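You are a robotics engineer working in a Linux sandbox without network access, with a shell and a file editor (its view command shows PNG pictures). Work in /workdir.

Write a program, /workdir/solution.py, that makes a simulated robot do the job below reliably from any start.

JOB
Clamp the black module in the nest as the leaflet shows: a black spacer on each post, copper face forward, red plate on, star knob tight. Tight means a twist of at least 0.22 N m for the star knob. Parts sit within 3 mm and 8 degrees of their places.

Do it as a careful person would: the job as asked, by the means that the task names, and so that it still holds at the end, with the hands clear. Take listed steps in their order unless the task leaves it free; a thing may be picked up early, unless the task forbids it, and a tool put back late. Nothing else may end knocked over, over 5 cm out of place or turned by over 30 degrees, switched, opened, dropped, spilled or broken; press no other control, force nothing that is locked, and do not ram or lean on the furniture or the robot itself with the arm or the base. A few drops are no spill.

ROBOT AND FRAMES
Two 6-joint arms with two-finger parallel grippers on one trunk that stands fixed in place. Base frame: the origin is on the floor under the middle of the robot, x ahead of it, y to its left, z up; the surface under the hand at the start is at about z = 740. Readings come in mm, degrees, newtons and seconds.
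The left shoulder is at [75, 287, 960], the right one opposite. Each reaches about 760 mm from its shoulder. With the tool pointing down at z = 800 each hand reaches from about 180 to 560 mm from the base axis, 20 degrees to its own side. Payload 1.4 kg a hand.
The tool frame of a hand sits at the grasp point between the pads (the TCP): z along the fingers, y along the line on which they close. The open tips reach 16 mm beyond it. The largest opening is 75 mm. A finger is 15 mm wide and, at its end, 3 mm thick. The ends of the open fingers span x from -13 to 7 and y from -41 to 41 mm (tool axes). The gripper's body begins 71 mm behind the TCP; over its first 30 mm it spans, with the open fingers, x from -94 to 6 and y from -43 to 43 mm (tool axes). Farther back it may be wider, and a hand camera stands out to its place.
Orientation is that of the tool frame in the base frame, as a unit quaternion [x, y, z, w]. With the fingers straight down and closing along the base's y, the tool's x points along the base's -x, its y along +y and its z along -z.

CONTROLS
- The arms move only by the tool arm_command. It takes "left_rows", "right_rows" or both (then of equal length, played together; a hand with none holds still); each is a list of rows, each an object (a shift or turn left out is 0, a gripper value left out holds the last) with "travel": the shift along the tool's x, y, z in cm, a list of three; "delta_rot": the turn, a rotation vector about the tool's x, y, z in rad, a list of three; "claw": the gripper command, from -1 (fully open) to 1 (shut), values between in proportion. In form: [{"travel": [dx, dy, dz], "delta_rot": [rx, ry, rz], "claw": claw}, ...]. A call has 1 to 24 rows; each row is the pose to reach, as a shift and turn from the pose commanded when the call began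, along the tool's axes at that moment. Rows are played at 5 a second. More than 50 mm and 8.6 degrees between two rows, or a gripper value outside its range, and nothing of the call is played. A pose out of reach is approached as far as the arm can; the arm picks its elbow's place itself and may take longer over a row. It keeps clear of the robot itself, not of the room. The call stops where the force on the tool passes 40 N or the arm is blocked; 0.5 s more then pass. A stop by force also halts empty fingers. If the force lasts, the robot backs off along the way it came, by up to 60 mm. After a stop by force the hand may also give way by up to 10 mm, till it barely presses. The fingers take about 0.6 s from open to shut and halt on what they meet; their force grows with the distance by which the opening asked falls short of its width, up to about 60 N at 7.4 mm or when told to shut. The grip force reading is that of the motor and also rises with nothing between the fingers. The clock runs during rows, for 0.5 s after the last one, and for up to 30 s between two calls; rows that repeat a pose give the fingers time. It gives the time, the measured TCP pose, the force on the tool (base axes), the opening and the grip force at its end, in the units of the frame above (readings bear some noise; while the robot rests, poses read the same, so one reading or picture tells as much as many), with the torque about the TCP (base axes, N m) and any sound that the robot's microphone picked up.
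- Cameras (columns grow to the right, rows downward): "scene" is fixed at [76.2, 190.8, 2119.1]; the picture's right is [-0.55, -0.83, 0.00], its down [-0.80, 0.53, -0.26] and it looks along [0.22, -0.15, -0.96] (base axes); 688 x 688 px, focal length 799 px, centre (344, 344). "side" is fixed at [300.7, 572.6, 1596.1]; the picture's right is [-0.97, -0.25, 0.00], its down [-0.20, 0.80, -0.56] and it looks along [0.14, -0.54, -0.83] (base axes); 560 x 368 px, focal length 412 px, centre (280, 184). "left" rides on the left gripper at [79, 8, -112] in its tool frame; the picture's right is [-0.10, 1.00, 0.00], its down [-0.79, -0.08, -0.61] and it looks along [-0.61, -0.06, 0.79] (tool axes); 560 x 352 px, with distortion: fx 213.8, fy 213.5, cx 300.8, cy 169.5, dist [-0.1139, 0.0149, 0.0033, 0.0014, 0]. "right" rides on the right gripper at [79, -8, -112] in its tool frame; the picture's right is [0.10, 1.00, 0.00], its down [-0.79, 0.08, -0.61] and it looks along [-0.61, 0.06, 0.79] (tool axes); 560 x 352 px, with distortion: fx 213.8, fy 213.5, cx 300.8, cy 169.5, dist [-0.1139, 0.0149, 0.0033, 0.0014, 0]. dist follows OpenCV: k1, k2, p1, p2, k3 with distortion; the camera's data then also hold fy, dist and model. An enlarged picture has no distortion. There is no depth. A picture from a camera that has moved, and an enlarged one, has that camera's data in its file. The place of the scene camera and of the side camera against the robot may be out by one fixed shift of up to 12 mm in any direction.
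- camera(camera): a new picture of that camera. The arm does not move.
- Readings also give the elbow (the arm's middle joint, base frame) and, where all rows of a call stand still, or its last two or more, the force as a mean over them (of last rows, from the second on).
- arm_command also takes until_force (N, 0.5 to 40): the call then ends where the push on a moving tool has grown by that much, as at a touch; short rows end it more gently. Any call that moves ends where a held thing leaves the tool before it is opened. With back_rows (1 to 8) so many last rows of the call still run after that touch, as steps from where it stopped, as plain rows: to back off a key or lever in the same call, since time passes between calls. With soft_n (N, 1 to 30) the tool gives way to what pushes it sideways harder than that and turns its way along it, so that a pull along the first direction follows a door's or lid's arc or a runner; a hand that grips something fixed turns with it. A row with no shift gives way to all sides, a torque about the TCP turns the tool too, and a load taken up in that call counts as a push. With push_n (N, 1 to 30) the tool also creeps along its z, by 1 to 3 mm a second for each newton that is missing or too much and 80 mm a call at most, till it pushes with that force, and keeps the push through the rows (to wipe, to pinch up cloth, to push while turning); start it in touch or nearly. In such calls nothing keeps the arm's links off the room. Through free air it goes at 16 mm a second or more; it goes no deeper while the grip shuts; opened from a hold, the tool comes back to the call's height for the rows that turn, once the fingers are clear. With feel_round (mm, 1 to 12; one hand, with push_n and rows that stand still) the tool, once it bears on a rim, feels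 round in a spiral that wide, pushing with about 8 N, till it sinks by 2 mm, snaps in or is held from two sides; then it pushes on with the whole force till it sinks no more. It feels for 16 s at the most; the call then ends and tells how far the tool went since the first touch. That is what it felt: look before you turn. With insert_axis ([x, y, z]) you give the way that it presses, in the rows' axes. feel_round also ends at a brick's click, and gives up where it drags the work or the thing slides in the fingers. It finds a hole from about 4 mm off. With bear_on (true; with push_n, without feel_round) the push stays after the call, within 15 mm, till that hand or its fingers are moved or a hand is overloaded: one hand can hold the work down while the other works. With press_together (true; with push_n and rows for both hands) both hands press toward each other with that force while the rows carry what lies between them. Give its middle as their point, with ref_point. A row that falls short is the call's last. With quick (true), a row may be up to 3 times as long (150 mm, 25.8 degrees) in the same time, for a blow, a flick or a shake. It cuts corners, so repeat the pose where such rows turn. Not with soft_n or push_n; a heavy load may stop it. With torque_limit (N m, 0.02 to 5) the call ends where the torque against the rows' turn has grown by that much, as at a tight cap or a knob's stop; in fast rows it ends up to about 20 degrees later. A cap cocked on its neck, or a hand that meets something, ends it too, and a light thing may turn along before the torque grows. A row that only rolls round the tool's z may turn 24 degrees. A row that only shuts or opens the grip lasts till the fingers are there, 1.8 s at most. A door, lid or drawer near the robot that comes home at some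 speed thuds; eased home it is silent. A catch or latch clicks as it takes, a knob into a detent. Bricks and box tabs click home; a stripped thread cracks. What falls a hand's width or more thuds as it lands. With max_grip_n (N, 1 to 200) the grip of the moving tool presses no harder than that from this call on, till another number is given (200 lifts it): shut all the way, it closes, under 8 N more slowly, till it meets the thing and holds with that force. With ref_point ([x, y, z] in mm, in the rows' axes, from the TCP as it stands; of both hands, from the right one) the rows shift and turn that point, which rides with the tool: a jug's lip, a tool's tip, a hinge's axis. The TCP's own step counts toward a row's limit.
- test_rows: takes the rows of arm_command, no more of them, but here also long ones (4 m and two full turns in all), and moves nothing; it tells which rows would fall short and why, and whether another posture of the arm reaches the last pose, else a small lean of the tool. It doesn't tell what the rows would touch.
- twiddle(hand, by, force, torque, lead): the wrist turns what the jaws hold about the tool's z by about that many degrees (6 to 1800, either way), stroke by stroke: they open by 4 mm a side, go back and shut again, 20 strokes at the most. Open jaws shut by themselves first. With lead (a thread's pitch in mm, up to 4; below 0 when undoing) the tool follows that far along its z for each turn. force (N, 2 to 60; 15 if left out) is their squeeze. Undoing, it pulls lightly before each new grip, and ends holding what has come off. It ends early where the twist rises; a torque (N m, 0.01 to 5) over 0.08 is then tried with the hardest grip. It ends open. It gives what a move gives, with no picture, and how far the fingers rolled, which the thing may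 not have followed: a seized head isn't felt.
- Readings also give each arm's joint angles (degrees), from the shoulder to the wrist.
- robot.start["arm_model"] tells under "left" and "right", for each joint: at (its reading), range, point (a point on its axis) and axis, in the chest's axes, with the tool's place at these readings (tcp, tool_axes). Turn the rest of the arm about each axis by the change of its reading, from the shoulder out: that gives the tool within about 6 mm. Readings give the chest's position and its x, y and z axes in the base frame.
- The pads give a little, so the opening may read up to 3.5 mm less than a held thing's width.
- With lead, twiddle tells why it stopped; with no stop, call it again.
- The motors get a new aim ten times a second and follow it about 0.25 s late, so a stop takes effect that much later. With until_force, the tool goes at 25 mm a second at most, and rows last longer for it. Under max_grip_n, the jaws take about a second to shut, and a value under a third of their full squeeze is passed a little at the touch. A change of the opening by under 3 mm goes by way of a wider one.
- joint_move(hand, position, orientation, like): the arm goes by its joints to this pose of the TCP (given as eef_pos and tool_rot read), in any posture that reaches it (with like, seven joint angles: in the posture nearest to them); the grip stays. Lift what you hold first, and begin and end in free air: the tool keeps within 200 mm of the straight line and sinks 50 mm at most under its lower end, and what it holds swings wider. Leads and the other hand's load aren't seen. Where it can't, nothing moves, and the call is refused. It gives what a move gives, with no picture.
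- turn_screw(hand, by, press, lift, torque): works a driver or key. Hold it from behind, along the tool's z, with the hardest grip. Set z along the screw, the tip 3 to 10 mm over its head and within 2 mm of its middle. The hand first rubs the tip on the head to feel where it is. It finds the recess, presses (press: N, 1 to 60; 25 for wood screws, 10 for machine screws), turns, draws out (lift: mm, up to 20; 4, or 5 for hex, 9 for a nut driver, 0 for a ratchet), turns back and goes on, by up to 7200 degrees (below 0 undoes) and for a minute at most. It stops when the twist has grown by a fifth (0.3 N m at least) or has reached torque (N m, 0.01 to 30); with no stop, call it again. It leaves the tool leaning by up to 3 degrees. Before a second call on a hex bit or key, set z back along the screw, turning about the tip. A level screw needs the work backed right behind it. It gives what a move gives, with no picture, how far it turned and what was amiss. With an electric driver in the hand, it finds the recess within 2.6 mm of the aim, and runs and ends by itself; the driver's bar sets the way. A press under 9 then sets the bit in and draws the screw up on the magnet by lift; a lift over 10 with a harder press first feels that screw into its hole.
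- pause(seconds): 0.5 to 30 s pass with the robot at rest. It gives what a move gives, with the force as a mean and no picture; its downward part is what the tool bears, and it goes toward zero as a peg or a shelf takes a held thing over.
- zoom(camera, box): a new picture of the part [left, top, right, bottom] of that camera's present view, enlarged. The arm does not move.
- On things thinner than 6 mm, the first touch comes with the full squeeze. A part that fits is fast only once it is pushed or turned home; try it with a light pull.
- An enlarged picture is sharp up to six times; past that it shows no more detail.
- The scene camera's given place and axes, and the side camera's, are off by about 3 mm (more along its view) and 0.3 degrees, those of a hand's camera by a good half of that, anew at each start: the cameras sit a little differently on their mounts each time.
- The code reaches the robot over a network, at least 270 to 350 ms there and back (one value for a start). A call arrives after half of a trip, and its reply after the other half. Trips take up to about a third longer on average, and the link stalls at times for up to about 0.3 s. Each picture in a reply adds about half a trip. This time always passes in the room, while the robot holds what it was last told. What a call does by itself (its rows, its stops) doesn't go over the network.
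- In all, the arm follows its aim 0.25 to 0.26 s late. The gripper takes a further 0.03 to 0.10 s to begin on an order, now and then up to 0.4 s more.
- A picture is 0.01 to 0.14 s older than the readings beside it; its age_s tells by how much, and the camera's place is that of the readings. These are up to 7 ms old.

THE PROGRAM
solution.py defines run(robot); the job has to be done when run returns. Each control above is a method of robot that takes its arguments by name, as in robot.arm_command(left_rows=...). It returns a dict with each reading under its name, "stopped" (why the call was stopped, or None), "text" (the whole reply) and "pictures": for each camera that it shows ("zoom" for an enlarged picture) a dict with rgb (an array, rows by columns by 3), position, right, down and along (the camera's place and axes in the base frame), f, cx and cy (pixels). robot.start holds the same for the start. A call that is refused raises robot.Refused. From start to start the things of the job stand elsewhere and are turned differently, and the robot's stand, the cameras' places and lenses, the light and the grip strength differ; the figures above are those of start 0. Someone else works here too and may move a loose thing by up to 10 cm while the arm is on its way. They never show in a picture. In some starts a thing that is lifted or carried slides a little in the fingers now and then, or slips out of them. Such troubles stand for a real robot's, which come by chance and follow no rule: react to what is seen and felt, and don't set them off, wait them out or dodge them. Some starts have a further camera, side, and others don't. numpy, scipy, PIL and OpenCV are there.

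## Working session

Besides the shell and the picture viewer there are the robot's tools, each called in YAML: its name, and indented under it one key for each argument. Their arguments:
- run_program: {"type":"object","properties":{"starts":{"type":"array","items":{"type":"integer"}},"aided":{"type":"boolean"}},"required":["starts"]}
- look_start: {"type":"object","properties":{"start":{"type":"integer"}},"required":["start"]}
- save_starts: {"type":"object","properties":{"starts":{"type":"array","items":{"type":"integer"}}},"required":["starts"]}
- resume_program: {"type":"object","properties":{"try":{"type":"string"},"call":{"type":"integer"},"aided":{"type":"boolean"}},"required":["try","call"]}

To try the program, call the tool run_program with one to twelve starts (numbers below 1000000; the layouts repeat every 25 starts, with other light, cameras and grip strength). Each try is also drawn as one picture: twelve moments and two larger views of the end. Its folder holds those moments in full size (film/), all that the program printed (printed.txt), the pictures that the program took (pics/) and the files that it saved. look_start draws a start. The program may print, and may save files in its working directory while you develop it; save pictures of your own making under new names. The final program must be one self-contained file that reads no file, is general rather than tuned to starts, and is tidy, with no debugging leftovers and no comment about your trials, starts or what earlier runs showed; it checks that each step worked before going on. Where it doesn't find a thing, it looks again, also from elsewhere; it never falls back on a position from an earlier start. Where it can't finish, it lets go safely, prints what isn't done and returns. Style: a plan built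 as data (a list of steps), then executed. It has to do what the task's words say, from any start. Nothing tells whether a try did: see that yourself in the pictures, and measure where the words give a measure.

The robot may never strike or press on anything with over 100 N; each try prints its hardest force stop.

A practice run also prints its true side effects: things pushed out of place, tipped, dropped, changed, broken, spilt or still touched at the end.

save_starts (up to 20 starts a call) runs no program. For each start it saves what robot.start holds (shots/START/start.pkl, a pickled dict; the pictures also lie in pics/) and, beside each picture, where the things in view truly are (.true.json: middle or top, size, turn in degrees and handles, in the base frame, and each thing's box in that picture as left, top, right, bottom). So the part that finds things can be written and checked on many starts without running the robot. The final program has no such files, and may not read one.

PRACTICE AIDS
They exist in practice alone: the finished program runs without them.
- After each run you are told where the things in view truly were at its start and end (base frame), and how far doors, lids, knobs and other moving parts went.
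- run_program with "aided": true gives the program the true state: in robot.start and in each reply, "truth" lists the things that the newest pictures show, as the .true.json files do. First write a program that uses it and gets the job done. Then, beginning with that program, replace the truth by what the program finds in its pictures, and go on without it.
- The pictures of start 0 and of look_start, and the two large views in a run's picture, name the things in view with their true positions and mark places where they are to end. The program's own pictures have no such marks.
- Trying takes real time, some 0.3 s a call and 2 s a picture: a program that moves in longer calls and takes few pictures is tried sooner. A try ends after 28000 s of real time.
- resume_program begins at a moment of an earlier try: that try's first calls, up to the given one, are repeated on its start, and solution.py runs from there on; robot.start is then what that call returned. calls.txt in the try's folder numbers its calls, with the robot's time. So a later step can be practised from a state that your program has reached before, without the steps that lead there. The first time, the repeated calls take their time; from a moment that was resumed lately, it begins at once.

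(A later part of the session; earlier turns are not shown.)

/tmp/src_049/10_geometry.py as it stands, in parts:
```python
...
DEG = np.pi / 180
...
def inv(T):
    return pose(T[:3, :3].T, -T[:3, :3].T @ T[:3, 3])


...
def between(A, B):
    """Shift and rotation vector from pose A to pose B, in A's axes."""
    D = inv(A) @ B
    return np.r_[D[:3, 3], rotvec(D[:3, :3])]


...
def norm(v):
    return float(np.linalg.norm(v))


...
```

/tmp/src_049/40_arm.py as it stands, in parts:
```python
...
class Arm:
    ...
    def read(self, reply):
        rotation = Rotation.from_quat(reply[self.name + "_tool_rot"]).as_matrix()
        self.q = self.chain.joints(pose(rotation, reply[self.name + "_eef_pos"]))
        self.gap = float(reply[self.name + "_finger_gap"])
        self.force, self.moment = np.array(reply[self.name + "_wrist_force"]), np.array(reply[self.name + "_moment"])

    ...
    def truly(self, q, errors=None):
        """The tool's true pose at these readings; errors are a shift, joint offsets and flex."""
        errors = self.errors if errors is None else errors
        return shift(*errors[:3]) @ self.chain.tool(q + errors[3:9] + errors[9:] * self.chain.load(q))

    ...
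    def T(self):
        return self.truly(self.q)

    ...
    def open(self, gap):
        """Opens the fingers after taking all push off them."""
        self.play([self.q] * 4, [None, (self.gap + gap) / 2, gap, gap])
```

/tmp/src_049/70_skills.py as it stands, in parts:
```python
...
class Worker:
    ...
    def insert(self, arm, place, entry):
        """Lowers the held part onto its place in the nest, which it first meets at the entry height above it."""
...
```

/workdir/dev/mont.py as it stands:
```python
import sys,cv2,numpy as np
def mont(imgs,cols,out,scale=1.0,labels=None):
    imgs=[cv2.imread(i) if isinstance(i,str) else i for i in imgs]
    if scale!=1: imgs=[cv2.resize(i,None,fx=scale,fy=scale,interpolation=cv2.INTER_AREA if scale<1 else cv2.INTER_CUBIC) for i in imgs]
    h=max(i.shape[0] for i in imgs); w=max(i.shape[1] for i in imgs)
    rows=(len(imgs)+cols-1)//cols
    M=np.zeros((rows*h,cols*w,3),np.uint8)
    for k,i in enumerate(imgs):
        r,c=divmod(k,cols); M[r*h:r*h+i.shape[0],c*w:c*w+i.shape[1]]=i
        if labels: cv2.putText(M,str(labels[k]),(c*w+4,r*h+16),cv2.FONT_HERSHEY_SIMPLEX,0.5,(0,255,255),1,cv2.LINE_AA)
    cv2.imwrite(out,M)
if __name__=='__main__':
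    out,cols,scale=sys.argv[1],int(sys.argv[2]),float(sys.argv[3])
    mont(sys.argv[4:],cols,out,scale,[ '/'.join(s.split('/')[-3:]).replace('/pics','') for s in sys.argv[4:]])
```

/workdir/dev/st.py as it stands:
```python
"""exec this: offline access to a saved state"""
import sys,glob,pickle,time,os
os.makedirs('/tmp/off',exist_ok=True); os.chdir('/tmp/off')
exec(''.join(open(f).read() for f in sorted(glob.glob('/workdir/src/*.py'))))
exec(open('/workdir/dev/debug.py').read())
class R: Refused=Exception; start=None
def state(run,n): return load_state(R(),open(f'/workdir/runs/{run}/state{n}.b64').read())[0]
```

```bash
cd /workdir; for f in runs/0[2-4]*/printed.txt; do grep -h "slid\|slipped\|left the tool" $f | grep -v "free the hand" | sed "s|^|$(echo $f | cut -d/ -f2) |; s/Trouble //; s/stopped in row.*/left tool/" | cut -c1-100; done | awk '{k=$0; sub(/^[^ ]* /,"",k); gsub(/post [0-9]/,"post",k); gsub(/(left|right) arm/,"arm",k); a[k]=a[k]" "$1} END{for(k in a) print k,":",a[k]}' | sed 's/_start/:/g'; for r in 211 215; do echo == $r; awk '/STEP 6/{f=1} /STEP 7/{f=0} f' runs/049_start$r/log.txt | grep -v "STATE\|sight_nest\|confirm\| sight \|fit" | cut -c1-150 | head -14; done
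```

```text
(put the red plate on): the plate has slid in the fingers :  029:110 047:121 047:65
(put a spacer on post): the spacer has slipped out :  029:106
(put the red plate on): the arm left tool :  026:75 029:113 035:138 045:96 045:96 049:211
(put the module in its pocket, copper face forward): the arm left tool :  021:53 021:53 025:61 026:75 027:78 045:46
slid [ 0.3 -0.6 -1.3 -0.   0.  -0. ] 19.2 :  020:56
(put the red plate on): the plate has slipped out :  029:107 049:215
slid [ 0.6 -0.7 -1.1 -0.   0.  -0. ] 19.2 :  020:56
(put the module in its pocket, copper face forward): the module has slipped out :  044:21
== 211
[204] STEP 6 put the red plate on
[204] transfer plate right True 27 16.92 [ 461.7 -216.4  740. ] [ 0.  0. 10.]
[213] shut [-0.5  2.1 -0.9 -0.1 -0.  -0.1] 11.5
[214] STOPPED stopped in row 6 (right hand): the held thing left the tool; the commanded pose is now the measured one
[214] TROUBLE put the red plate on the right arm stopped in row 6 (right hand): the held thing left the tool; the commanded pose is now the measured o
[215] STEP 6 put the red plate on
[219] transfer plate right True 27 16.86 [ 462.4 -211.1  740. ] [ 0.  0. 10.]
[228] shut [ 1.5 -1.4 -0.8  0.4  0.3 -0.1] 11.8
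[236] above [ 2.4 -1.8 23.9] [0. 0.]
[239] trimmed [-0.4 -0.7 22.3]
[240] down [ 2.4 -0.2 15.4] [-8.1 -4.8 -0.4]
[241] down [ 0.6 -1.2  3.9] [-0.8 -0.5  0.2]
[242] down [-0.5 -0.2 -0.4] [-1.3 -1.1  1.2]
[243] seen [-0.4 -0.5 -0.2] [-1.3 -1.1  1.2]
== 215
[186] STEP 6 put the red plate on
[186] transfer plate right True 20 20.21 [ 517.2 -255.1  740. ] [ 0.  0. 10.]
[198] shut [ 0.  -0.2 -1.8  0.2  0.1  0.3] 11.5
[199] TROUBLE put the red plate on the plate has slipped out
[200] STOPPED stopped in row 1 (right hand): the held thing left the tool; the commanded pose is now the measured one
[200] TROUBLE free the hand the right arm stopped in row 1 (right hand): the held thing left the tool; the commanded pose is now the measured one
[201] STEP 6 put the red plate on
[206] transfer plate right True 20 20.25 [ 518.4 -254.4  740. ] [ 0.  0. 10.]
[218] shut [-0.2 -0.2  0.2 -0.  -0.  -0. ] 11.4
[227] above [ 2.7 -2.6 23.3] [0. 0.]
[228] trimmed [ 0.2 -0.5 23.8]
[229] down [ 0.5 -0.3 10.3] [ 6.9  4.  -1.3]
[230] down [-0.5  0.5  0.5] [7.4 5.7 3.4]
[231] down [-0.3  0.8  1.2] [10.9  6.2  0. ]
```

run_program:
  starts: [217,218,219,220,221,222,223,224,246,240]

```text
start 217: the program ran to its end; ended at 697 s after 327 calls; force stops 0; side effects: none; picture: runs/050_start217/film.png
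truly, at the start (base frame, mm): sample module middle [386.0, 21.0, 761.0], turned 177.0 degrees; clamp plate middle [408.0, -278.0, 750.0], turned -12.0 degrees; nest spacer middle [499.0, 139.0, 748.0], turned 61.0 degrees; nest spacer middle [376.0, 261.0, 748.0], turned -164.0 degrees; nest spacer middle [313.0, 15.0, 748.0], turned 86.0 degrees; nest spacer middle [360.0, 83.0, 748.0], turned -60.0 degrees; star knob middle [538.0, -191.0, 757.0], turned -73.0 degrees; nest leaflet middle [685.0, -77.0, 873.0], turned -90.0 degrees
truly, at the end (base frame, mm): sample module middle [484.0, -23.0, 771.0], turned -90.0 degrees; clamp plate middle [504.0, -23.0, 802.0], turned -90.0 degrees; nest spacer middle [532.0, -88.0, 784.0], turned 31.0 degrees; nest spacer middle [474.0, 42.0, 784.0], turned 177.0 degrees; nest spacer middle [474.0, -88.0, 784.0], turned 101.0 degrees; nest spacer middle [532.0, 42.0, 784.0], turned -57.0 degrees; star knob middle [521.0, -23.0, 815.0], turned -112.0 degrees; electronic load middle [433.0, 720.0, 799.0], turned -90.0 degrees
The module is clamped and the knob is tight.

start 218: the program ran to its end; ended at 827 s after 390 calls; force stops 0; side effects: none; picture: runs/050_start218/film.png
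truly, at the start (base frame, mm): sample module middle [307.0, 154.0, 761.0], turned 144.0 degrees; clamp plate middle [402.0, -184.0, 750.0], turned 79.0 degrees; nest spacer middle [346.0, 395.0, 748.0], turned -33.0 degrees; nest spacer middle [328.0, 307.0, 748.0], turned -141.0 degrees; nest spacer middle [502.0, 222.0, 748.0], turned 14.0 degrees; nest spacer middle [456.0, 276.0, 748.0], turned -144.0 degrees; star knob middle [296.0, -2.0, 757.0], turned 38.0 degrees; nest leaflet middle [646.0, 83.0, 873.0], turned -91.0 degrees
truly, at the end (base frame, mm): sample module middle [435.0, 78.0, 771.0], turned -90.0 degrees; clamp plate middle [453.0, 78.0, 802.0], turned -90.0 degrees; nest spacer middle [424.0, 12.0, 784.0], turned -88.0 degrees; nest spacer middle [482.0, 143.0, 784.0], turned -161.0 degrees; nest spacer middle [482.0, 12.0, 784.0], turned -7.0 degrees; nest spacer middle [424.0, 142.0, 784.0], turned -167.0 degrees; star knob middle [471.0, 77.0, 815.0], turned 73.0 degrees; electronic load middle [383.0, 820.0, 799.0], turned -90.0 degrees
The module is clamped and the knob is tight.

start 219: the program ran to its end; ended at 713 s after 319 calls; force stops 0; side effects: none; picture: runs/050_start219/film.png
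truly, at the start (base frame, mm): sample module middle [406.0, -255.0, 761.0], turned -167.0 degrees; clamp plate middle [516.0, -308.0, 750.0], turned -93.0 degrees; nest spacer middle [512.0, 263.0, 748.0], turned -165.0 degrees; nest spacer middle [486.0, 176.0, 748.0], turned -2.0 degrees; nest spacer middle [497.0, -195.0, 748.0], turned 93.0 degrees; nest spacer middle [541.0, 61.0, 748.0], turned 159.0 degrees; star knob middle [383.0, -133.0, 757.0], turned -102.0 degrees; electronic load middle [433.0, 670.0, 799.0], turned -90.0 degrees; long sleeve middle [448.0, -775.0, 773.0], turned -90.0 degrees
truly, at the end (base frame, mm): sample module middle [485.0, -72.0, 771.0], turned -90.0 degrees; clamp plate middle [503.0, -72.0, 802.0], turned -90.0 degrees; nest spacer middle [532.0, -8.0, 784.0], turned 168.0 degrees; nest spacer middle [474.0, -8.0, 784.0], turned -15.0 degrees; nest spacer middle [532.0, -138.0, 784.0], turned 15.0 degrees; nest spacer middle [474.0, -138.0, 784.0], turned 148.0 degrees; star knob middle [521.0, -73.0, 815.0], turned -179.0 degrees; electronic load middle [433.0, 670.0, 799.0], turned -90.0 degrees; long sleeve middle [448.0, -775.0, 773.0], turned -90.0 degrees
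The module is clamped and the knob is tight.

start 220: the program ran to its end; ended at 786 s after 359 calls; force stops 0; side effects: none; picture: runs/050_start220/film.png
truly, at the start (base frame, mm): sample module middle [411.0, -27.0, 761.0], turned 120.0 degrees; clamp plate middle [543.0, -307.0, 750.0], turned -40.0 degrees; nest spacer middle [442.0, 172.0, 748.0], turned -25.0 degrees; nest spacer middle [476.0, 12.0, 748.0], turned -46.0 degrees; nest spacer middle [602.0, 116.0, 748.0], turned 96.0 degrees; nest spacer middle [580.0, 174.0, 748.0], turned -121.0 degrees; star knob middle [436.0, -144.0, 757.0], turned -179.0 degrees; electronic load middle [483.0, 620.0, 799.0], turned -90.0 degrees
truly, at the end (base frame, mm): sample module middle [534.0, -123.0, 771.0], turned -90.0 degrees; clamp plate middle [554.0, -123.0, 802.0], turned -90.0 degrees; nest spacer middle [582.0, -188.0, 784.0], turned -68.0 degrees; nest spacer middle [582.0, -58.0, 784.0], turned -57.0 degrees; nest spacer middle [524.0, -58.0, 784.0], turned 77.0 degrees; nest spacer middle [524.0, -188.0, 784.0], turned -158.0 degrees; star knob middle [571.0, -123.0, 815.0], turned 141.0 degrees; electronic load middle [483.0, 620.0, 799.0], turned -90.0 degrees
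Trouble (put a spacer on post 4): the spacer is not where it was seen
The module is clamped and the knob is tight.

start 221: the program ran to its end; ended at 875 s after 406 calls; force stops 0; side effects: none; picture: runs/050_start221/film.png
truly, at the start (base frame, mm): sample module middle [462.0, 16.0, 761.0], turned -128.0 degrees; clamp plate middle [567.0, -289.0, 750.0], turned 147.0 degrees; nest spacer middle [463.0, -72.0, 748.0], turned -168.0 degrees; nest spacer middle [484.0, 104.0, 748.0], turned -14.0 degrees; nest spacer middle [482.0, 359.0, 748.0], turned -147.0 degrees; nest spacer middle [761.0, 186.0, 748.0], turned -46.0 degrees; star knob middle [486.0, -133.0, 757.0], turned 116.0 degrees
truly, at the end (base frame, mm): sample module middle [585.0, -23.0, 771.0], turned -89.0 degrees; clamp plate middle [604.0, -23.0, 802.0], turned -90.0 degrees; nest spacer middle [632.0, -88.0, 784.0], turned 176.0 degrees; nest spacer middle [574.0, 42.0, 784.0], turned -14.0 degrees; nest spacer middle [632.0, 42.0, 784.0], turned 176.0 degrees; nest spacer middle [574.0, -88.0, 784.0], turned -81.0 degrees; star knob middle [621.0, -23.0, 815.0], turned 76.0 degrees
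Trouble (put a spacer on post 1): the spacer is not where it was seen
The module is clamped and the knob is tight.

start 222: the program ran to its end; ended at 370 s after 223 calls; force stops 0; side effects: none; picture: runs/050_start222/film.png
truly, at the start (base frame, mm): sample module middle [338.0, -135.0, 761.0], turned -92.0 degrees; clamp plate middle [444.0, -206.0, 750.0], turned -78.0 degrees; nest spacer middle [546.0, 244.0, 748.0], turned 112.0 degrees; nest spacer middle [378.0, 153.0, 748.0], turned 129.0 degrees; nest spacer middle [528.0, 189.0, 748.0], turned 117.0 degrees; nest spacer middle [466.0, 262.0, 748.0], turned 105.0 degrees; star knob middle [377.0, 58.0, 757.0], turned 84.0 degrees; long sleeve middle [448.0, -675.0, 773.0], turned -90.0 degrees; long sleeve middle [513.0, -675.0, 773.0], turned -90.0 degrees
truly, at the end (base frame, mm): sample module middle [338.0, -135.0, 761.0], turned -92.0 degrees; clamp plate middle [444.0, -206.0, 750.0], turned -78.0 degrees; nest spacer middle [546.0, 244.0, 748.0], turned 112.0 degrees; nest spacer middle [532.0, -38.0, 784.0], turned 103.0 degrees; nest spacer middle [528.0, 189.0, 748.0], turned 117.0 degrees; nest spacer middle [532.0, 92.0, 784.0], turned 78.0 degrees; star knob middle [377.0, 58.0, 757.0], turned 84.0 degrees; long sleeve middle [448.0, -675.0, 773.0], turned -90.0 degrees; electronic load middle [433.0, 770.0, 799.0], turned -90.0 degrees; long sleeve middle [513.0, -675.0, 773.0], turned -90.0 degrees
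Trouble (put a spacer on post 3): the spacer is not where it was seen
Trouble (put a spacer on post 3): the spacer cannot be brought within reach
Trouble (put a spacer on post 3): the spacer cannot be brought within reach
Trouble (put a spacer on post 3): the spacer cannot be brought within reach
Trouble (put a spacer on post 3): the spacer cannot be brought within reach
Trouble (put a spacer on post 3): the spacer cannot be brought within reach
Not done: put a spacer on post 3; put a spacer on post 4; put the module in its pocket, copper face forward; put the red plate on; set the star knob on the stud; tighten the star knob; check the plate and take the hands clear

start 223: the program ran to its end; ended at 1030 s after 468 calls; force stops 0; side effects: none; picture: runs/050_start223/film.png
truly, at the start (base frame, mm): sample module middle [356.0, -311.0, 761.0], turned 81.0 degrees; clamp plate middle [551.0, -396.0, 750.0], turned 92.0 degrees; nest spacer middle [368.0, -22.0, 748.0], turned 80.0 degrees; nest spacer middle [387.0, 76.0, 748.0], turned -121.0 degrees; nest spacer middle [331.0, -130.0, 748.0], turned 0.0 degrees; nest spacer middle [459.0, 235.0, 748.0], turned -32.0 degrees; star knob middle [392.0, -211.0, 757.0], turned 43.0 degrees; electronic load middle [433.0, 670.0, 799.0], turned -90.0 degrees
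truly, at the end (base frame, mm): sample module middle [485.0, -73.0, 771.0], turned -90.0 degrees; clamp plate middle [504.0, -72.0, 802.0], turned -90.0 degrees; nest spacer middle [474.0, -8.0, 784.0], turned 70.0 degrees; nest spacer middle [532.0, -8.0, 784.0], turned -140.0 degrees; nest spacer middle [532.0, -138.0, 784.0], turned -19.0 degrees; nest spacer middle [474.0, -138.0, 784.0], turned -89.0 degrees; star knob middle [521.0, -73.0, 815.0], turned -49.0 degrees; electronic load middle [433.0, 670.0, 799.0], turned -90.0 degrees
Trouble (put a spacer on post 4): the spacer is not where it was seen
Trouble (put the module in its pocket, copper face forward): the right arm stopped in row 6 (right hand): the held thing left the tool; the commanded pose is now the measured one
Trouble (put the module in its pocket, copper face forward): the right arm stopped in row 6 (right hand): the held thing left the tool; the commanded pose is now the measured one
Trouble (put the module in its pocket, copper face forward): the fingers do not get round the module
The module is clamped and the knob is tight.

start 224: the program ran to its end; ended at 728 s after 330 calls; force stops 0; side effects: none; picture: runs/050_start224/film.png
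truly, at the start (base frame, mm): sample module middle [431.0, 44.0, 761.0], turned -22.0 degrees; clamp plate middle [377.0, -297.0, 750.0], turned 115.0 degrees; nest spacer middle [555.0, 72.0, 748.0], turned 107.0 degrees; nest spacer middle [382.0, -44.0, 748.0], turned 114.0 degrees; nest spacer middle [342.0, 7.0, 748.0], turned 8.0 degrees; nest spacer middle [527.0, 167.0, 748.0], turned -147.0 degrees; star knob middle [349.0, -148.0, 757.0], turned -120.0 degrees; nest leaflet middle [691.0, -144.0, 873.0], turned -87.0 degrees
truly, at the end (base frame, mm): sample module middle [486.0, -123.0, 771.0], turned -90.0 degrees; clamp plate middle [503.0, -124.0, 802.0], turned -90.0 degrees; nest spacer middle [474.0, -188.0, 784.0], turned 80.0 degrees; nest spacer middle [532.0, -58.0, 784.0], turned 105.0 degrees; nest spacer middle [532.0, -188.0, 784.0], turned -29.0 degrees; nest spacer middle [474.0, -58.0, 784.0], turned -174.0 degrees; star knob middle [521.0, -123.0, 815.0], turned -171.0 degrees; electronic load middle [433.0, 620.0, 799.0], turned -90.0 degrees
The module is clamped and the knob is tight.

start 246: the program ran to its end; ended at 850 s after 385 calls; force stops 0; side effects: none; picture: runs/050_start246/film.png
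truly, at the start (base frame, mm): sample module middle [462.0, 16.0, 761.0], turned -128.0 degrees; clamp plate middle [568.0, -289.0, 750.0], turned 147.0 degrees; nest spacer middle [463.0, -72.0, 748.0], turned -168.0 degrees; nest spacer middle [484.0, 104.0, 748.0], turned -14.0 degrees; nest spacer middle [482.0, 359.0, 748.0], turned -147.0 degrees; nest spacer middle [761.0, 186.0, 748.0], turned -46.0 degrees; star knob middle [486.0, -133.0, 757.0], turned 116.0 degrees; long sleeve middle [548.0, -725.0, 773.0], turned -90.0 degrees
truly, at the end (base frame, mm): sample module middle [585.0, -23.0, 771.0], turned -90.0 degrees; clamp plate middle [603.0, -23.0, 802.0], turned -90.0 degrees; nest spacer middle [632.0, -88.0, 784.0], turned 175.0 degrees; nest spacer middle [574.0, 42.0, 784.0], turned -26.0 degrees; nest spacer middle [632.0, 42.0, 784.0], turned 174.0 degrees; nest spacer middle [574.0, -88.0, 784.0], turned -111.0 degrees; star knob middle [621.0, -23.0, 815.0], turned 81.0 degrees
The module is clamped and the knob is tight.

start 240: the program ran to its end; ended at 952 s after 418 calls; force stops 0; side effects: none; picture: runs/050_start240/film.png
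truly, at the start (base frame, mm): sample module middle [493.0, 224.0, 761.0], turned 85.0 degrees; clamp plate middle [518.0, -253.0, 750.0], turned 90.0 degrees; nest spacer middle [357.0, 251.0, 748.0], turned -148.0 degrees; nest spacer middle [507.0, 327.0, 748.0], turned -49.0 degrees; nest spacer middle [666.0, 301.0, 748.0], turned 97.0 degrees; nest spacer middle [384.0, 46.0, 748.0], turned 36.0 degrees; star knob middle [353.0, -144.0, 757.0], turned -54.0 degrees; long sleeve middle [448.0, -675.0, 773.0], turned -90.0 degrees; long sleeve middle [513.0, -675.0, 773.0], turned -90.0 degrees
truly, at the end (base frame, mm): sample module middle [485.0, 27.0, 771.0], turned -90.0 degrees; clamp plate middle [504.0, 28.0, 802.0], turned -90.0 degrees; nest spacer middle [474.0, 92.0, 784.0], turned -174.0 degrees; nest spacer middle [532.0, 92.0, 784.0], turned -81.0 degrees; nest spacer middle [474.0, -38.0, 784.0], turned 48.0 degrees; nest spacer middle [532.0, -38.0, 784.0], turned 15.0 degrees; star knob middle [521.0, 27.0, 815.0], turned -98.0 degrees; long sleeve middle [448.0, -675.0, 773.0], turned -90.0 degrees; electronic load middle [433.0, 770.0, 799.0], turned -90.0 degrees
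Trouble (put the module in its pocket, copper face forward): the left arm stopped in row 6 (left hand): the held thing left the tool; the commanded pose is now the measured one
The module is clamped and the knob is tight.
```

```bash
cd /workdir; awk '/STEP 3/{f=1} f' runs/050_start222/log.txt | grep -v STATE | head -36 | cut -c1-150; echo == 223;  awk '/STEP 5/{f=1} /STEP 6/{f=0} f' runs/050_start223/log.txt | grep -v "STATE\|fit" | cut -c1-130 | head -50
```

```text
[95] STEP 3 put a spacer on post 3
[95] transfer spacer left True 10 16.69 [536.2 195.5 740. ] [ 0.  0. 10.]
[100]  fit 34 sight 0.98 42 [ 0.6 -0.8  1.9 -0.  -0.  -0. ]
[100] sight [(0.98, 42, 1.0)]
[100] transfer spacer left True 20 17.38 [547.2 186.6 740. ] [ 0.  0. 10.]
[102]  fit 35 sight 1.0 47 [ 0.4 -0.9  2.  -0.   0.  -0. ]
[102] sight [(1.0, 47, 1.0)]
[102] transfer spacer left True 10 16.92 [539.4 188.6 740. ] [ 0.  0. 10.]
[104]  fit 36 sight 1.0 38 [ 0.4 -0.8  1.1 -0.  -0.   0. ]
[104] sight [(1.0, 38, 1.0)]
[104] transfer spacer left True 20 17.38 [548.  187.3 740. ] [ 0.  0. 10.]
[106]  fit 37 sight 0.97 38 [ 1.  -1.1  2.  -0.  -0.  -0. ]
[106] sight [(0.97, 38, 1.0)]
[106] transfer spacer left True 10 16.93 [540.1 191.4 740. ] [ 0.  0. 10.]
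[108]  fit 38 sight 0.97 38 [ 0.8 -0.8  1.4 -0.   0.  -0. ]
[108] sight [(0.97, 38, 1.0)]
[110]  fit 39 sight 0.48 45 [ 1.1  2.7  1.9 -0.1  0.1  0. ]
[110]  fit 40 sight 0.47 42 [ 0.  -0.   0.4 -0.   0.1 -0. ]
[110] sight [(0.48, 45, 0.99)]
[110] TROUBLE put a spacer on post 3 the spacer is not where it was seen
[112] STEP 3 put a spacer on post 3
[116] transfer spacer left True 10 17.09 [540.1 187.3 740. ] [ 0.  0. 10.]
[118]  fit 41 sight 1.0 39 [ 0.5 -0.7  1.2 -0.  -0.   0. ]
[118] sight [(1.0, 39, 1.0)]
[118] transfer spacer left True 20 17.37 [549.3 187.6 740. ] [ 0.  0. 10.]
[120]  fit 42 sight 1.0 44 [ 0.8 -0.8  2.   0.  -0.  -0. ]
[120] sight [(1.0, 44, 1.0)]
[120] transfer spacer left True 10 17.04 [540.4 192.4 740. ] [ 0.  0. 10.]
[122]  fit 43 sight 0.95 36 [ 0.9 -0.4  1.4 -0.   0.   0. ]
[122] sight [(0.95, 36, 1.0)]
[122] transfer spacer left True 20 17.37 [548.3 185.1 740. ] [ 0.  0. 10.]
[124]  fit 44 sight 1.0 43 [ 1.1 -1.   2.   0.  -0.   0. ]
[124] sight [(1.0, 43, 1.0)]
[124] transfer spacer left True 10 17.05 [540.1 190.  740. ] [ 0.  0. 10.]
[126]  fit 45 sight 1.0 40 [ 0.4 -1.   1.5 -0.  -0.  -0. ]
[126] sight [(1.0, 40, 1.0)]
== 223
[187] STEP 5 put the module in its pocket, copper face forward
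[187] transfer module right True 10 19.54 [ 362.3 -316.4  740. ] [ 0.  0. 10.]
[191] sight [(1.0, 56, 0.94)]
[193] sight [(1.0, 169, 1.0)]
[197] sight [(1.0, 175, 1.0)]
[198] shut [-1.4  0.5  0.2  0.3 -0.  -0.2] 19.3
[199] STOPPED stopped in row 6 (right hand): the held thing left the tool; the commanded pose is now the measured one
[199] TROUBLE put the module in its pocket, copper face forward the right arm stopped in row 6 (right hand): the held thing left t
[200] STEP 5 put the module in its pocket, copper face forward
[205] transfer module left False 50 68.42 [ 362.2 -312.7  750. ] [  0. -10.   0.]
[210] sight [(0.99, 210, 0.99)]
[212] sight [(0.89, 243, 1.0)]
[216] sight [(0.6, 180, 0.98)]
[219] shut [-3.2 -0.7  0.4  0.1 -0.  -0. ] 41.3
[224] setting 2 7.82 [-2.1  1.7  4.9]
[226] transfer module right True 46 35.2 [391.7  96.8 785. ] [10.  0.  0.]
[231] sight [(0.9, 69, 0.96)]
[231] transfer module right True 46 35.95 [398.1 108.2 785. ] [10.  0.  0.]
[233] sight [(0.87, 75, 0.96)]
[235] sight [(0.92, 135, 1.0)]
[239] sight [(0.93, 131, 1.0)]
[241] shut [ 0.4  0.8  0.1 -0.1  0.1 -0.4] 19.3
[242] STOPPED stopped in row 6 (right hand): the held thing left the tool; the commanded pose is now the measured one
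[242] TROUBLE put the module in its pocket, copper face forward the right arm stopped in row 6 (right hand): the held thing left t
[243] STEP 5 put the module in its pocket, copper face forward
[250] transfer module right False 50 69.97 [409.6 108.7 750. ] [  0. -10.   0.]
[255] sight [(0.97, 202, 0.99)]
[257] sight [(0.81, 185, 1.0)]
[261] sight [(0.58, 144, 0.97)]
[262] shut [-0.8 -0.2 -0.6  0.   0.1 -0.3] 41.3
[268] setting 2 2.72 [-2.1 -2.5  3.2]
[270] transfer module left True 46 33.64 [ 391.7 -104.8  785. ] [-10.   0.   0.]
[275] sight [(0.9, 36, 0.92)]
[277] sight [(0.86, 107, 1.0)]
[281] sight [(0.91, 93, 1.0)]
[283] TROUBLE put the module in its pocket, copper face forward the fingers do not get round the module
[285] STEP 5 put the module in its pocket, copper face forward
[285] transfer module left True 35 34.24 [ 391.3 -107.   785. ] [-10.   0.   0.]
[287] sight [(0.95, 57, 0.93)]
[287] transfer module left False 31 57.82 [ 352.7 -115.   785. ] [-10.   0.   0.]
[289] sight [(0.97, 39, 0.98)]
[289] transfer module left True 40 33.83 [ 392.2 -101.5  785. ] [-10.   0.   0.]
[291] sight [(0.97, 30, 0.96)]
[293] sight [(0.79, 93, 0.96)]
[297] sight [(0.9, 103, 1.0)]
[300] shut [ 4.   1.3 -1.6  0.2 -0.  -0.3] 19.3
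[308] above [-2.8 -2.3 19.1] [0. 0.]
[311] trimmed [-0.3  1.4 18. ]
[312] down [-1.2 -1.2  5.5] [ 0.8 -1.3  1.5]
[313] down [-0.9 -1.2 -3.9] [-3.4  2.2  3. ]
```

```bash
cd /workdir; export OMP_NUM_THREADS=1; head -16 runs/050_start222/log.txt | cut -c1-130; ls runs/050_start222/state*; cat > /tmp/t6.py <<'E'
exec(open('/workdir/dev/st.py').read())
sys.path.insert(0,"/workdir/dev")
from mont import mont
import re
for run in ['050_start222']+sorted(os.path.basename(p) for p in glob.glob('/workdir/runs/0[45][09]_start2*'))[:9]:
    n=sorted(int(re.findall(r'state(\d+)',p)[0]) for p in glob.glob(f'/workdir/runs/{run}/state*'))[1]
    w=state(run,n)
    for a in w.arms:
        r=np.array([between(a.truly(q),T@inv(a.mount)) for q,T in a.sightings])
        print(run[-3:],a.name[0],len(r),'shift',a.errors[:3].round(),'off',(a.errors[3:9]/DEG).round(1),'flex',(a.errors[10:14]/DEG).round(2),'res',np.linalg.norm(r[:,:3],axis=1).round(1),(np.linalg.norm(r[:,3:],axis=1)/DEG).max().round(1))
mont([f'/workdir/runs/050_start222/f0{n}.jpg' for n in (33,34,35,38,39,40)],3,'/tmp/m.png',0.5,[33,34,35,38,39,40])
E
python3 /tmp/t6.py
```

```text
[0] STEP 0 find the nest and calibrate the arms
[0] STATE 0
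[6] spots 496 [ 372. -328.  750.] [732. 392. 750.]
[16]  fit 1 calibrate 0.87 276 [-1.6 -6.   3.2 -7.4  2.3 -2.2]
[18]  fit 2 calibrate 0.82 375 [-1.8  1.2 -2.6 -0.5 -0.4  0.1]
[21]  fit 3 calibrate 0.97 287 [  8.6 -13.1 -20.7  -4.8   2.1  -3.8]
[23]  fit 4 calibrate 0.8 367 [ 0.4  0.2  0.7  1.  -0.9 -0.6]
[25]  fit 5 calibrate 0.92 388 [ 0.2  1.2  0.2  0.8 -0.7 -0.4]
[25]  fit 6 calibrate 0.97 454 [-2.9  0.4  0.4 -0.   0.   0. ]
[30]  fit 7 calibrate 0.82 351 [-2.7  5.5 -5.4 -0.4  2.8  4. ]
[32]  fit 8 calibrate 0.94 245 [1.7 1.2 3.2 1.2 0.2 0.1]
[35]  fit 9 calibrate 0.81 476 [-1.  -2.6  2.  -0.5  0.4  0. ]
[37]  fit 10 calibrate 0.95 294 [ 0.4  0.2  0.5  0.2  0.1 -0.1]
[39]  fit 11 calibrate 0.94 441 [-0.  -0.5  1.8 -0.2 -0.1  0. ]
[39]  fit 12 calibrate 0.95 395 [ 0.6 -1.  -3.3  0.   0.  -0. ]
[39] STEP 1 put a spacer on post 1
runs/050_start222/state0.b64
runs/050_start222/state112.b64
runs/050_start222/state137.b64
runs/050_start222/state158.b64
runs/050_start222/state179.b64
runs/050_start222/state200.b64
runs/050_start222/state39.b64
runs/050_start222/state70.b64
runs/050_start222/state95.b64
222 l 5 shift [-4. -3. 10.] off [ 0.8 -1.9  5.4 -9.   1.1  3. ] flex [-0.2  0.3  0.5  0.5] res [12.1  5.6 13.   2.7  3.2] 3.9
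222 r 5 shift [21.  8.  2.] off [ 0.3 -0.6  0.3  2.2  1.7 -0.7] flex [0.  0.2 0.3 0.4] res [1.  3.7 2.9 1.9 0.6] 0.5
t21 l 5 shift [-12.  -9.  -2.] off [ 0.2 -1.  -1.  -0.9  0.6 -0.2] flex [0.1 0.2 0.3 0.5] res [2.3 0.8 1.4 1.  0.9] 0.2
t21 r 5 shift [-3. -9. -2.] off [-0.4 -1.  -0.6  1.3  0.1  2. ] flex [0.1 0.2 0.2 0.3] res [0.8 1.  1.8 1.6 0.3] 0.3
205 l 5 shift [18. -5. -5.] off [-0.4 -1.2 -0.6  2.  -2.3  2.6] flex [0.  0.2 0.3 0.4] res [1.7 1.5 1.5 0.9 0.5] 0.4
205 r 5 shift [16. -2. -1.] off [-0.6 -1.  -0.3  0.7 -0.2  5.4] flex [0.  0.2 0.3 0.6] res [0.4 0.8 0.5 0.4 0.4] 0.2
206 l 5 shift [-8. -7.  0.] off [ 0.7 -1.  -0.7 -2.2 -0.2 -0.6] flex [0.1 0.2 0.3 0.5] res [1.4 1.5 0.8 0.6 1.3] 0.3
206 r 5 shift [ 2. -4. -0.] off [-0.2 -0.9 -0.5 -1.5 -1.3 -2.2] flex [0.1 0.2 0.3 0.4] res [1.  1.2 0.7 0.7 0.7] 0.5
207 l 5 shift [-7.  2. -2.] off [-0.8 -1.  -1.1 -2.4 -1.3  0.4] flex [0.1 0.2 0.3 0.6] res [1.2 2.2 1.5 1.5 1.1] 0.3
207 r 5 shift [-2. -0.  7.] off [-0.1 -0.2 -0.3 -1.7  1.3  2.5] flex [0.  0.2 0.4 0.6] res [0.6 1.5 1.2 1.9 1.2] 0.4
208 l 5 shift [-5. -4. -2.] off [-0.2 -1.2 -0.6 -1.7 -1.1 -1.9] flex [0.1 0.2 0.2 0.4] res [1.6 1.4 1.1 1.  1.4] 0.4
208 r 5 shift [ 1. -5. -3.] off [-0.7 -1.  -0.7 -0.3 -1.   0.8] flex [0.  0.2 0.3 0.6] res [1.3 1.1 1.8 1.8 0.9] 0.6
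209 l 5 shift [4. 1. 1.] off [ 0.5 -0.4 -0.8  1.4  0.3  2.8] flex [0.  0.2 0.3 0.4] res [2.  2.  2.  0.6 2.2] 0.5
209 r 5 shift [-6.  4.  2.] off [ 0.3 -0.7 -0.5 -1.7  1.4  2.7] flex [0.1 0.2 0.3 0.6] res [0.4 1.4 2.3 1.2 0.5] 0.3
210 l 5 shift [ 5. -0.  2.] off [ 0.2 -0.8 -0.6 -0.7 -1.9 -1.3] flex [0.  0.2 0.3 0.6] res [1.  1.7 0.7 1.6 1.3] 0.4
210 r 5 shift [17.  3.  0.] off [-0.5 -0.2 -0.8  1.9 -0.4  0.8] flex [0.  0.2 0.3 0.6] res [1.6 1.  2.  0.8 0.9] 0.3
211 l 5 shift [-8.  2. -2.] off [ 0.3 -0.7 -1.1 -0.7 -0.4 -0.2] flex [0.  0.2 0.3 0.5] res [2.1 2.2 1.5 0.3 2.2] 0.4
211 r 5 shift [-5.  1.  1.] off [ 0.1 -0.4 -1.  -1.1 -0.3 -0.2] flex [0.  0.2 0.3 0.6] res [1.2 2.  2.  0.5 1.1] 0.3
212 l 5 shift [ 7.  1. -2.] off [ 0.4 -0.5 -0.9  3.6  1.1 -3.1] flex [0.1 0.2 0.3 0.6] res [0.8 1.9 1.8 0.8 0.5] 0.4
212 r 5 shift [-4. -4.  2.] off [-1.4 -0.3 -0.4  0.6 -3.1  0.7] flex [0.  0.2 0.3 0.7] res [1.9 2.7 2.6 0.9 1. ] 0.4
```

View /tmp/m.png

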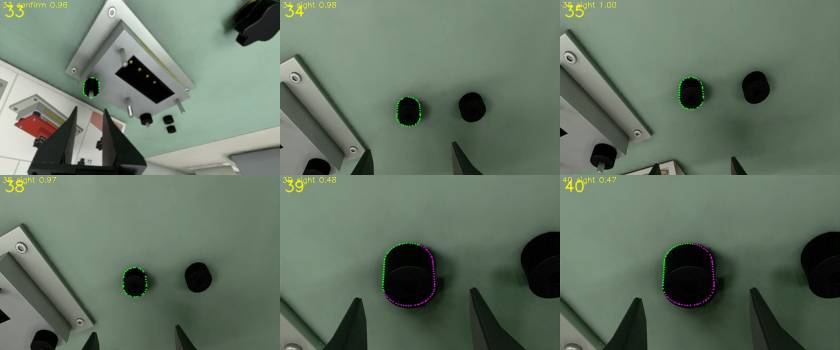

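```bash
cd /workdir; export OMP_NUM_THREADS=1; sed -n 1,53p dev/debug.py | cut -c1-200; cat > /tmp/t7.py <<'E'
exec(open('/workdir/dev/st.py').read())
sys.path.insert(0,"/workdir/dev")
from mont import mont
mont([f'/workdir/runs/050_start222/f00{n}.jpg' for n in (1,2,3,4,5,6)],3,'/tmp/m.png',0.9)
import re
worst=[]
for p in sorted(glob.glob('/workdir/runs/0[2-5]*')):
    run=os.path.basename(p); ns=sorted(int(re.findall(r'state(\d+)',p)[0]) for p in glob.glob(f'{p}/state*.b64'))
    if len(ns)<2 or ns[0]: continue
    try: w=state(run,ns[1])
    except Exception as e: continue
    for a in w.arms:
        if a.sightings:
            r=np.array([between(a.truly(q),T@inv(a.mount)) for q,T in a.sightings]); worst.append((np.linalg.norm(r[:,:3],axis=1).max().round(1),(np.linalg.norm(r[:,3:],axis=1)/DEG).max().round(1),len(r),run,a.name))
worst.sort(reverse=True); print(len(worst)); [print(*x) for x in worst[:14]]
E
python3 /tmp/t7.py
```

```text
import os,time,pickle,sys
np.set_printoptions(suppress=True,precision=1,linewidth=200)
_log=open('log.txt','w'); _n=[0]; _clock=[0]
def note(*a):
    print(f'[{_clock[0]}]',*[round(x,2) if isinstance(x,float) else x for x in a],file=_log,flush=True)
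_Fit=Fit
class Fit(_Fit):
    def __init__(self,views,solids,guess,*a,**k):
        _Fit.__init__(self,views,solids,guess,*a,**k)
        fr=sys._getframe(1); who=fr.f_code.co_name
        while who in('match','locate','<listcomp>','<genexpr>'): fr=fr.f_back; who=fr.f_code.co_name
        if who in('identify','find_nest','<genexpr>') or who=='confirm' and solids is KNOB.solids and self.share<.5: return
        _n[0]+=1; v=views[0]
        im=np.ascontiguousarray((255*(v.rgb[:,:,::-1]/255)**.7).astype(np.uint8))
        if self.count:
            i=0
            for o in self.outlines:
                if o.view is v:
                    for p,g in zip(v.project(apply(self.T,o.points)),self.good[i:i+len(o.points)]):
                        cv2.circle(im,tuple(int(x) for x in (p-.5)*16),14,(0,255,0) if g else (255,0,255),-1,cv2.LINE_AA,4)
                i+=len(o.points)
        cv2.putText(im,f'{_n[0]} {who} {self.share:.2f}',(4,14),0,.5,(0,255,255),1)
        cv2.imwrite(f'f{_n[0]:03d}.jpg',im)
        pickle.dump((v.T,v.f,v.centre,guess,self.T,_clock[0]),open(f'f{_n[0]:03d}.pkl','wb'))
        note(' fit',_n[0],who,self.share,self.count,between(guess,self.T)/[1,1,1,DEG,DEG,DEG])
class _Spy:
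    def __init__(s,r): s.r=r; s.start=r.start; s.Refused=r.Refused
    def __getattr__(s,n):
        def f(**k):
            out=getattr(s.r,n)(**k); _clock[0]+=1
            if out.get('stopped'): note('STOPPED',out['stopped'])
            for l in out['text'].split('\n'):
                if any(x in l.lower() for x in('sound','heard','microph','thud','click','crack')): note('SOUND',l)
            return out
        return f
import base64,zlib
_KINDS={k.name:k for k in(NEST,LEAFLET,SPACER,MODULE,PLATE,KNOB)}
_ARM=('errors','mount','given_mount','command','command_known','asked','first_grip','failed_at','shut','q','gap','sightings','grip')
def save_state(w,extra=None):
    st=w.robot.start
    start={k:v for k,v in st.items() if k not in('pictures','truth','text')}
    start['pictures']={c:{**p,'rgb':np.zeros(p['rgb'].shape,np.uint8)} for c,p in st['pictures'].items()}
    d=dict(start=start,clock=_clock[0],things=[(t.kind.name,t.T,t.fixed) for t in w.bench.things],spots=w.bench.spots,fallen={k.name:v for k,v in w.bench.fallen.items()},busy=w.busy and w.busy.name,ex
           arms=[{k:getattr(a,k) for k in _ARM} for a in w.arms],held=[w.bench.things.index(a.held) if a.held in w.bench.things else None for a in w.arms])
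    open(f'state{_clock[0]}.b64','wb').write(base64.b64encode(zlib.compress(pickle.dumps(d)))); note('STATE',extra)
def load_state(robot,text):
    d=pickle.loads(zlib.decompress(base64.b64decode(text))); r=_Spy(robot); r.start=d['start']; w=Worker(r); _clock[0]=d['clock']
    w.bench.things=[Thing(_KINDS[n],T,f) for n,T,f in d['things']]; w.bench.nest,w.bench.leaflet=w.bench.things[:2]; w.bench.spots=d['spots']; w.bench.fallen={_KINDS[n]:(d['fallen'][n] if isinstance(d
    for a,s,h in zip(w.arms,d['arms'],d['held']):
        a.__dict__.update(s); a.held=None if h is None else w.bench.things[h]
        if a.name==d['busy']: w.busy=a
    return w,d['extra']

202
13.0 3.9 5 050_start222 left
3.7 0.6 5 021_start53 left
3.7 0.5 5 050_start222 right
3.4 0.8 5 033_start137 right
3.3 0.6 5 031_start128 left
3.2 1.3 5 033_start134 left
3.2 0.8 5 029_start101 right
3.1 0.7 5 047_start40 left
3.1 0.7 5 027_start86 left
3.1 0.6 5 029_start112 right
3.1 0.4 5 027_start102 left
3.0 0.9 5 031_start131 left
3.0 0.4 5 045_start46 left
3.0 0.2 5 049_start214 right
```

View /tmp/m.png

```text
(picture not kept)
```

```bash
cd /workdir; sed -n '/^class Outline/,$p' src/30_vision.py
```

```text
class Outline:
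    """Points on the edges of a body where a view should show a change of colour."""

    def __init__(self, view, solids, T, others, spacing=5.0, margin=4.0):
        ends = np.concatenate([s.edges for s in solids])
        owner = np.concatenate([[i] * len(s.edges) for i, s in enumerate(solids)])
        ahead = (apply(inv(view.T) @ T, ends)[..., 2] > 20).all(1)
        ends, owner = ends[ahead], owner[ahead]
        drawn = view.project(apply(T, ends))
        length = np.linalg.norm(drawn[:, 1] - drawn[:, 0], axis=1)
        total = np.r_[0, np.cumsum(np.minimum(length, 800))]
        marks = np.arange(spacing / 2, total[-1], spacing)
        edge = np.searchsorted(total, marks) - 1
        part = ((marks - total[edge]) / np.diff(total)[edge])[:, None]
        points = ends[edge, 0] * (1 - part) + ends[edge, 1] * part
        along = (drawn[edge, 1] - drawn[edge, 0]) / length[edge, None]
        pixels = view.project(apply(T, points))
        keep = view.inside(pixels, margin)
        points, along, pixels, owner = points[keep], along[keep], pixels[keep], owner[edge][keep]
        normals = along[:, ::-1] * (1, -1)
        probes = pixels[:, None] + normals[:, None] * np.array([-margin, -0.3, 0.3, margin])[:, None]
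        colour, depth, seen = (a.reshape(-1, 4) for a in view.cast(probes.reshape(-1, 2), [(solids, T)] + list(others)))
        own_depth = apply(inv(view.T) @ T, points)[:, 2]
        keep = ((seen[:, 1] == owner) != (seen[:, 2] == owner)) & (depth[:, 1:3].min(1) > own_depth - 4)
        keep &= (colour[:, 0] == colour[:, 1]) & (colour[:, 2] == colour[:, 3]) & (colour[:, 1] != colour[:, 2])
        keep &= (colour != UNKNOWN).all(1) & ~np.isin(colour, (GREY, WHITE)).all(1)
        self.view, self.points, self.normals = view, points[keep], normals[keep]
        self.colours = colour[keep, 1:3]
        self.keys = edge_keys(*self.colours.T)
        self.owner = owner[keep]

    def measure(self, T, reach):
        """How far (px) the picture's edge lies from each point, and its strength."""
        steps = np.arange(-reach - 4, reach + 5)
        pixels = self.view.project(apply(T, self.points))
        line = pixels[:, None] + self.normals[:, None] * steps[:, None]
        along = self.normals[:, None, ::-1] * (1.5, -1.5)
        rgb = sum(self.view.sample(line + k * along) for k in (-1, 0, 1)) / 3
        level = np.einsum("nkc,nc->nk", features(rgb), self.keys)
        rise = (level[:, 4:] + level[:, 3:-1] - level[:, 1:-3] - level[:, :-4])[:, 2:-2] / 2
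        peak = rise >= maximum_filter(rise, (1, 3))
        merit = np.minimum(rise, 0.6) * peak * (1 - 0.4 * np.abs(steps[4:-4]) / reach)
        best, rows = merit.argmax(1), np.arange(len(rgb))
        window = rgb[rows[:, None], best[:, None] + np.arange(1, 8)]
        change = np.diff(window, axis=1)
        slope = np.maximum(np.einsum("nkc,nc->nk", change, change[:, 1:-1].sum(1)), 0) ** 2 + 1e-9
        offset = steps[4:-4][best] + slope @ (np.arange(6) - 2.5) / slope.sum(1)
        return offset, (rise * peak)[rows, best]

    def slopes(self, T):
        """Pixels that each point moves across its edge for a nudge of the body."""
        M = inv(self.view.T) @ T
        local = apply(M, self.points)
        across = np.c_[self.normals, -(self.normals * local[:, :2]).sum(1) / local[:, 2]]
        across = (across * self.view.f / local[:, 2:]) @ M[:3, :3]
        return np.c_[across, np.cross(self.points, across)]


class Fit:
    """A body's pose, refined until its edges match the views; sigma is the guess's spread, in the given axes."""

    def __init__(self, views, solids, guess, sigma, others=(), reaches=(12, 6, 3, 3), axes=None, start=None):
        self.T = guess if start is None else start
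        root = (np.eye(6) if axes is None else adjoint(inv(axes) @ guess)) / sigma[:, None]
        belief = root.T @ root
        for reach in reaches:
            self.outlines = [o for o in (Outline(v, solids, self.T, others) for v in views) if len(o.points)]
            if not self.outlines:
                self.share, self.count, self.merit = 0.0, 0, 0.0
                return
            offset, strength = map(np.concatenate, zip(*(o.measure(self.T, reach) for o in self.outlines)))
            J = np.concatenate([o.slopes(self.T) for o in self.outlines])
            trust = np.clip((strength - 0.15) / 0.3, 0, 1)
            step, prior = np.zeros(6), between(guess, self.T)
            for scale in np.geomspace(reach, max(0.6, reach / 6), 8):
                weight = trust / (1 + ((offset - J @ step) / scale) ** 2) ** 2 / (2.5 * scale) ** 2
                step = np.linalg.solve((J.T * weight) @ J + belief, (J.T * weight) @ offset - belief @ prior)
            self.T = self.T @ nudge(step)
        self.good = (np.abs(offset - J @ step) < 1.5) & (strength > 0.25)
        self.count, self.share = int(self.good.sum()), float(self.good.mean())
        self.merit = np.sqrt(self.count) * self.share ** 2


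def sweep(view, solids, guesses, others=(), reach=40):
    """Of the guessed poses, each slid across the picture by up to reach px, the best match."""
    cell = int(np.ceil(reach / 22))
    small = cv2.resize(view.rgb, None, fx=1 / cell, fy=1 / cell, interpolation=cv2.INTER_AREA)
    far = reach // cell
    slopes = np.concatenate(np.gradient(cv2.GaussianBlur(features(small), (0, 0), 1.0) * 3, axis=(1, 0)), -1)
    slopes = np.pad(slopes.astype(np.float32), ((far, far + 2), (far, far + 2), (0, 0)))
    best = (-1.0, guesses[0])
    for T in guesses:
        outline = Outline(view, solids, T, others, spacing=3.0 * cell + 3, margin=2.0)
        if len(outline.points) < 8:
            continue
        corners = (view.project(apply(T, outline.points)) / cell).astype(int)
        keys = np.c_[outline.keys * outline.normals[:, :1], outline.keys * outline.normals[:, 1:]].astype(np.float32)
        score = sum(np.clip(slopes[v:v + 2 * far + 1, u:u + 2 * far + 1] @ key, -0.2, 0.6)
                    for (u, v), key in zip(corners, keys)) / (len(keys) + 4) / 0.6
        if score.max() > best[0]:
            slide = (np.array(np.unravel_index(score.argmax(), score.shape))[::-1] - far) * cell
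            depth = apply(inv(view.T) @ T, outline.points.mean(0))[2]
            best = (float(score.max()), shift(*view.T[:3, :2] @ slide * depth / view.f) @ T)
    return best[1]


def agreement(view, solids, T, others=()):
    """The share of a body's pixels that are dark where it is black and red where it is red, and only there."""
    drawn = view.project(apply(T, np.concatenate([solid.points for solid in solids])))
    grid = np.stack(np.meshgrid(*np.linspace(drawn.min(0) - 8, drawn.max(0) + 8, 70).T), -1).reshape(-1, 2)
    grid = grid[view.inside(grid)]
    if len(grid) < 100:
        return 0.0
    colour, _, owner = view.cast(grid, [(solids, T)] + list(others))
    rgb = view.sample(grid)
    light = rgb.max(-1)
    own, around = (owner >= 0) & (owner < len(solids)) & (colour != UNKNOWN), ~np.isin(colour, (BLACK, UNKNOWN))
    if own.sum() < 20 or around.sum() < 20:
        return 0.0
    light, red = light / np.median(light[around] + 1), rgb[:, 0] > 2.2 * rgb[:, 1] + 10
    right = np.select([colour == BLACK, colour == RED, colour == COPPER],
                      [(light < 0.5) & ~red, red, (light > 0.5) | red], (light > 0.25) & ~red)
    return float(right[own].mean())
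```

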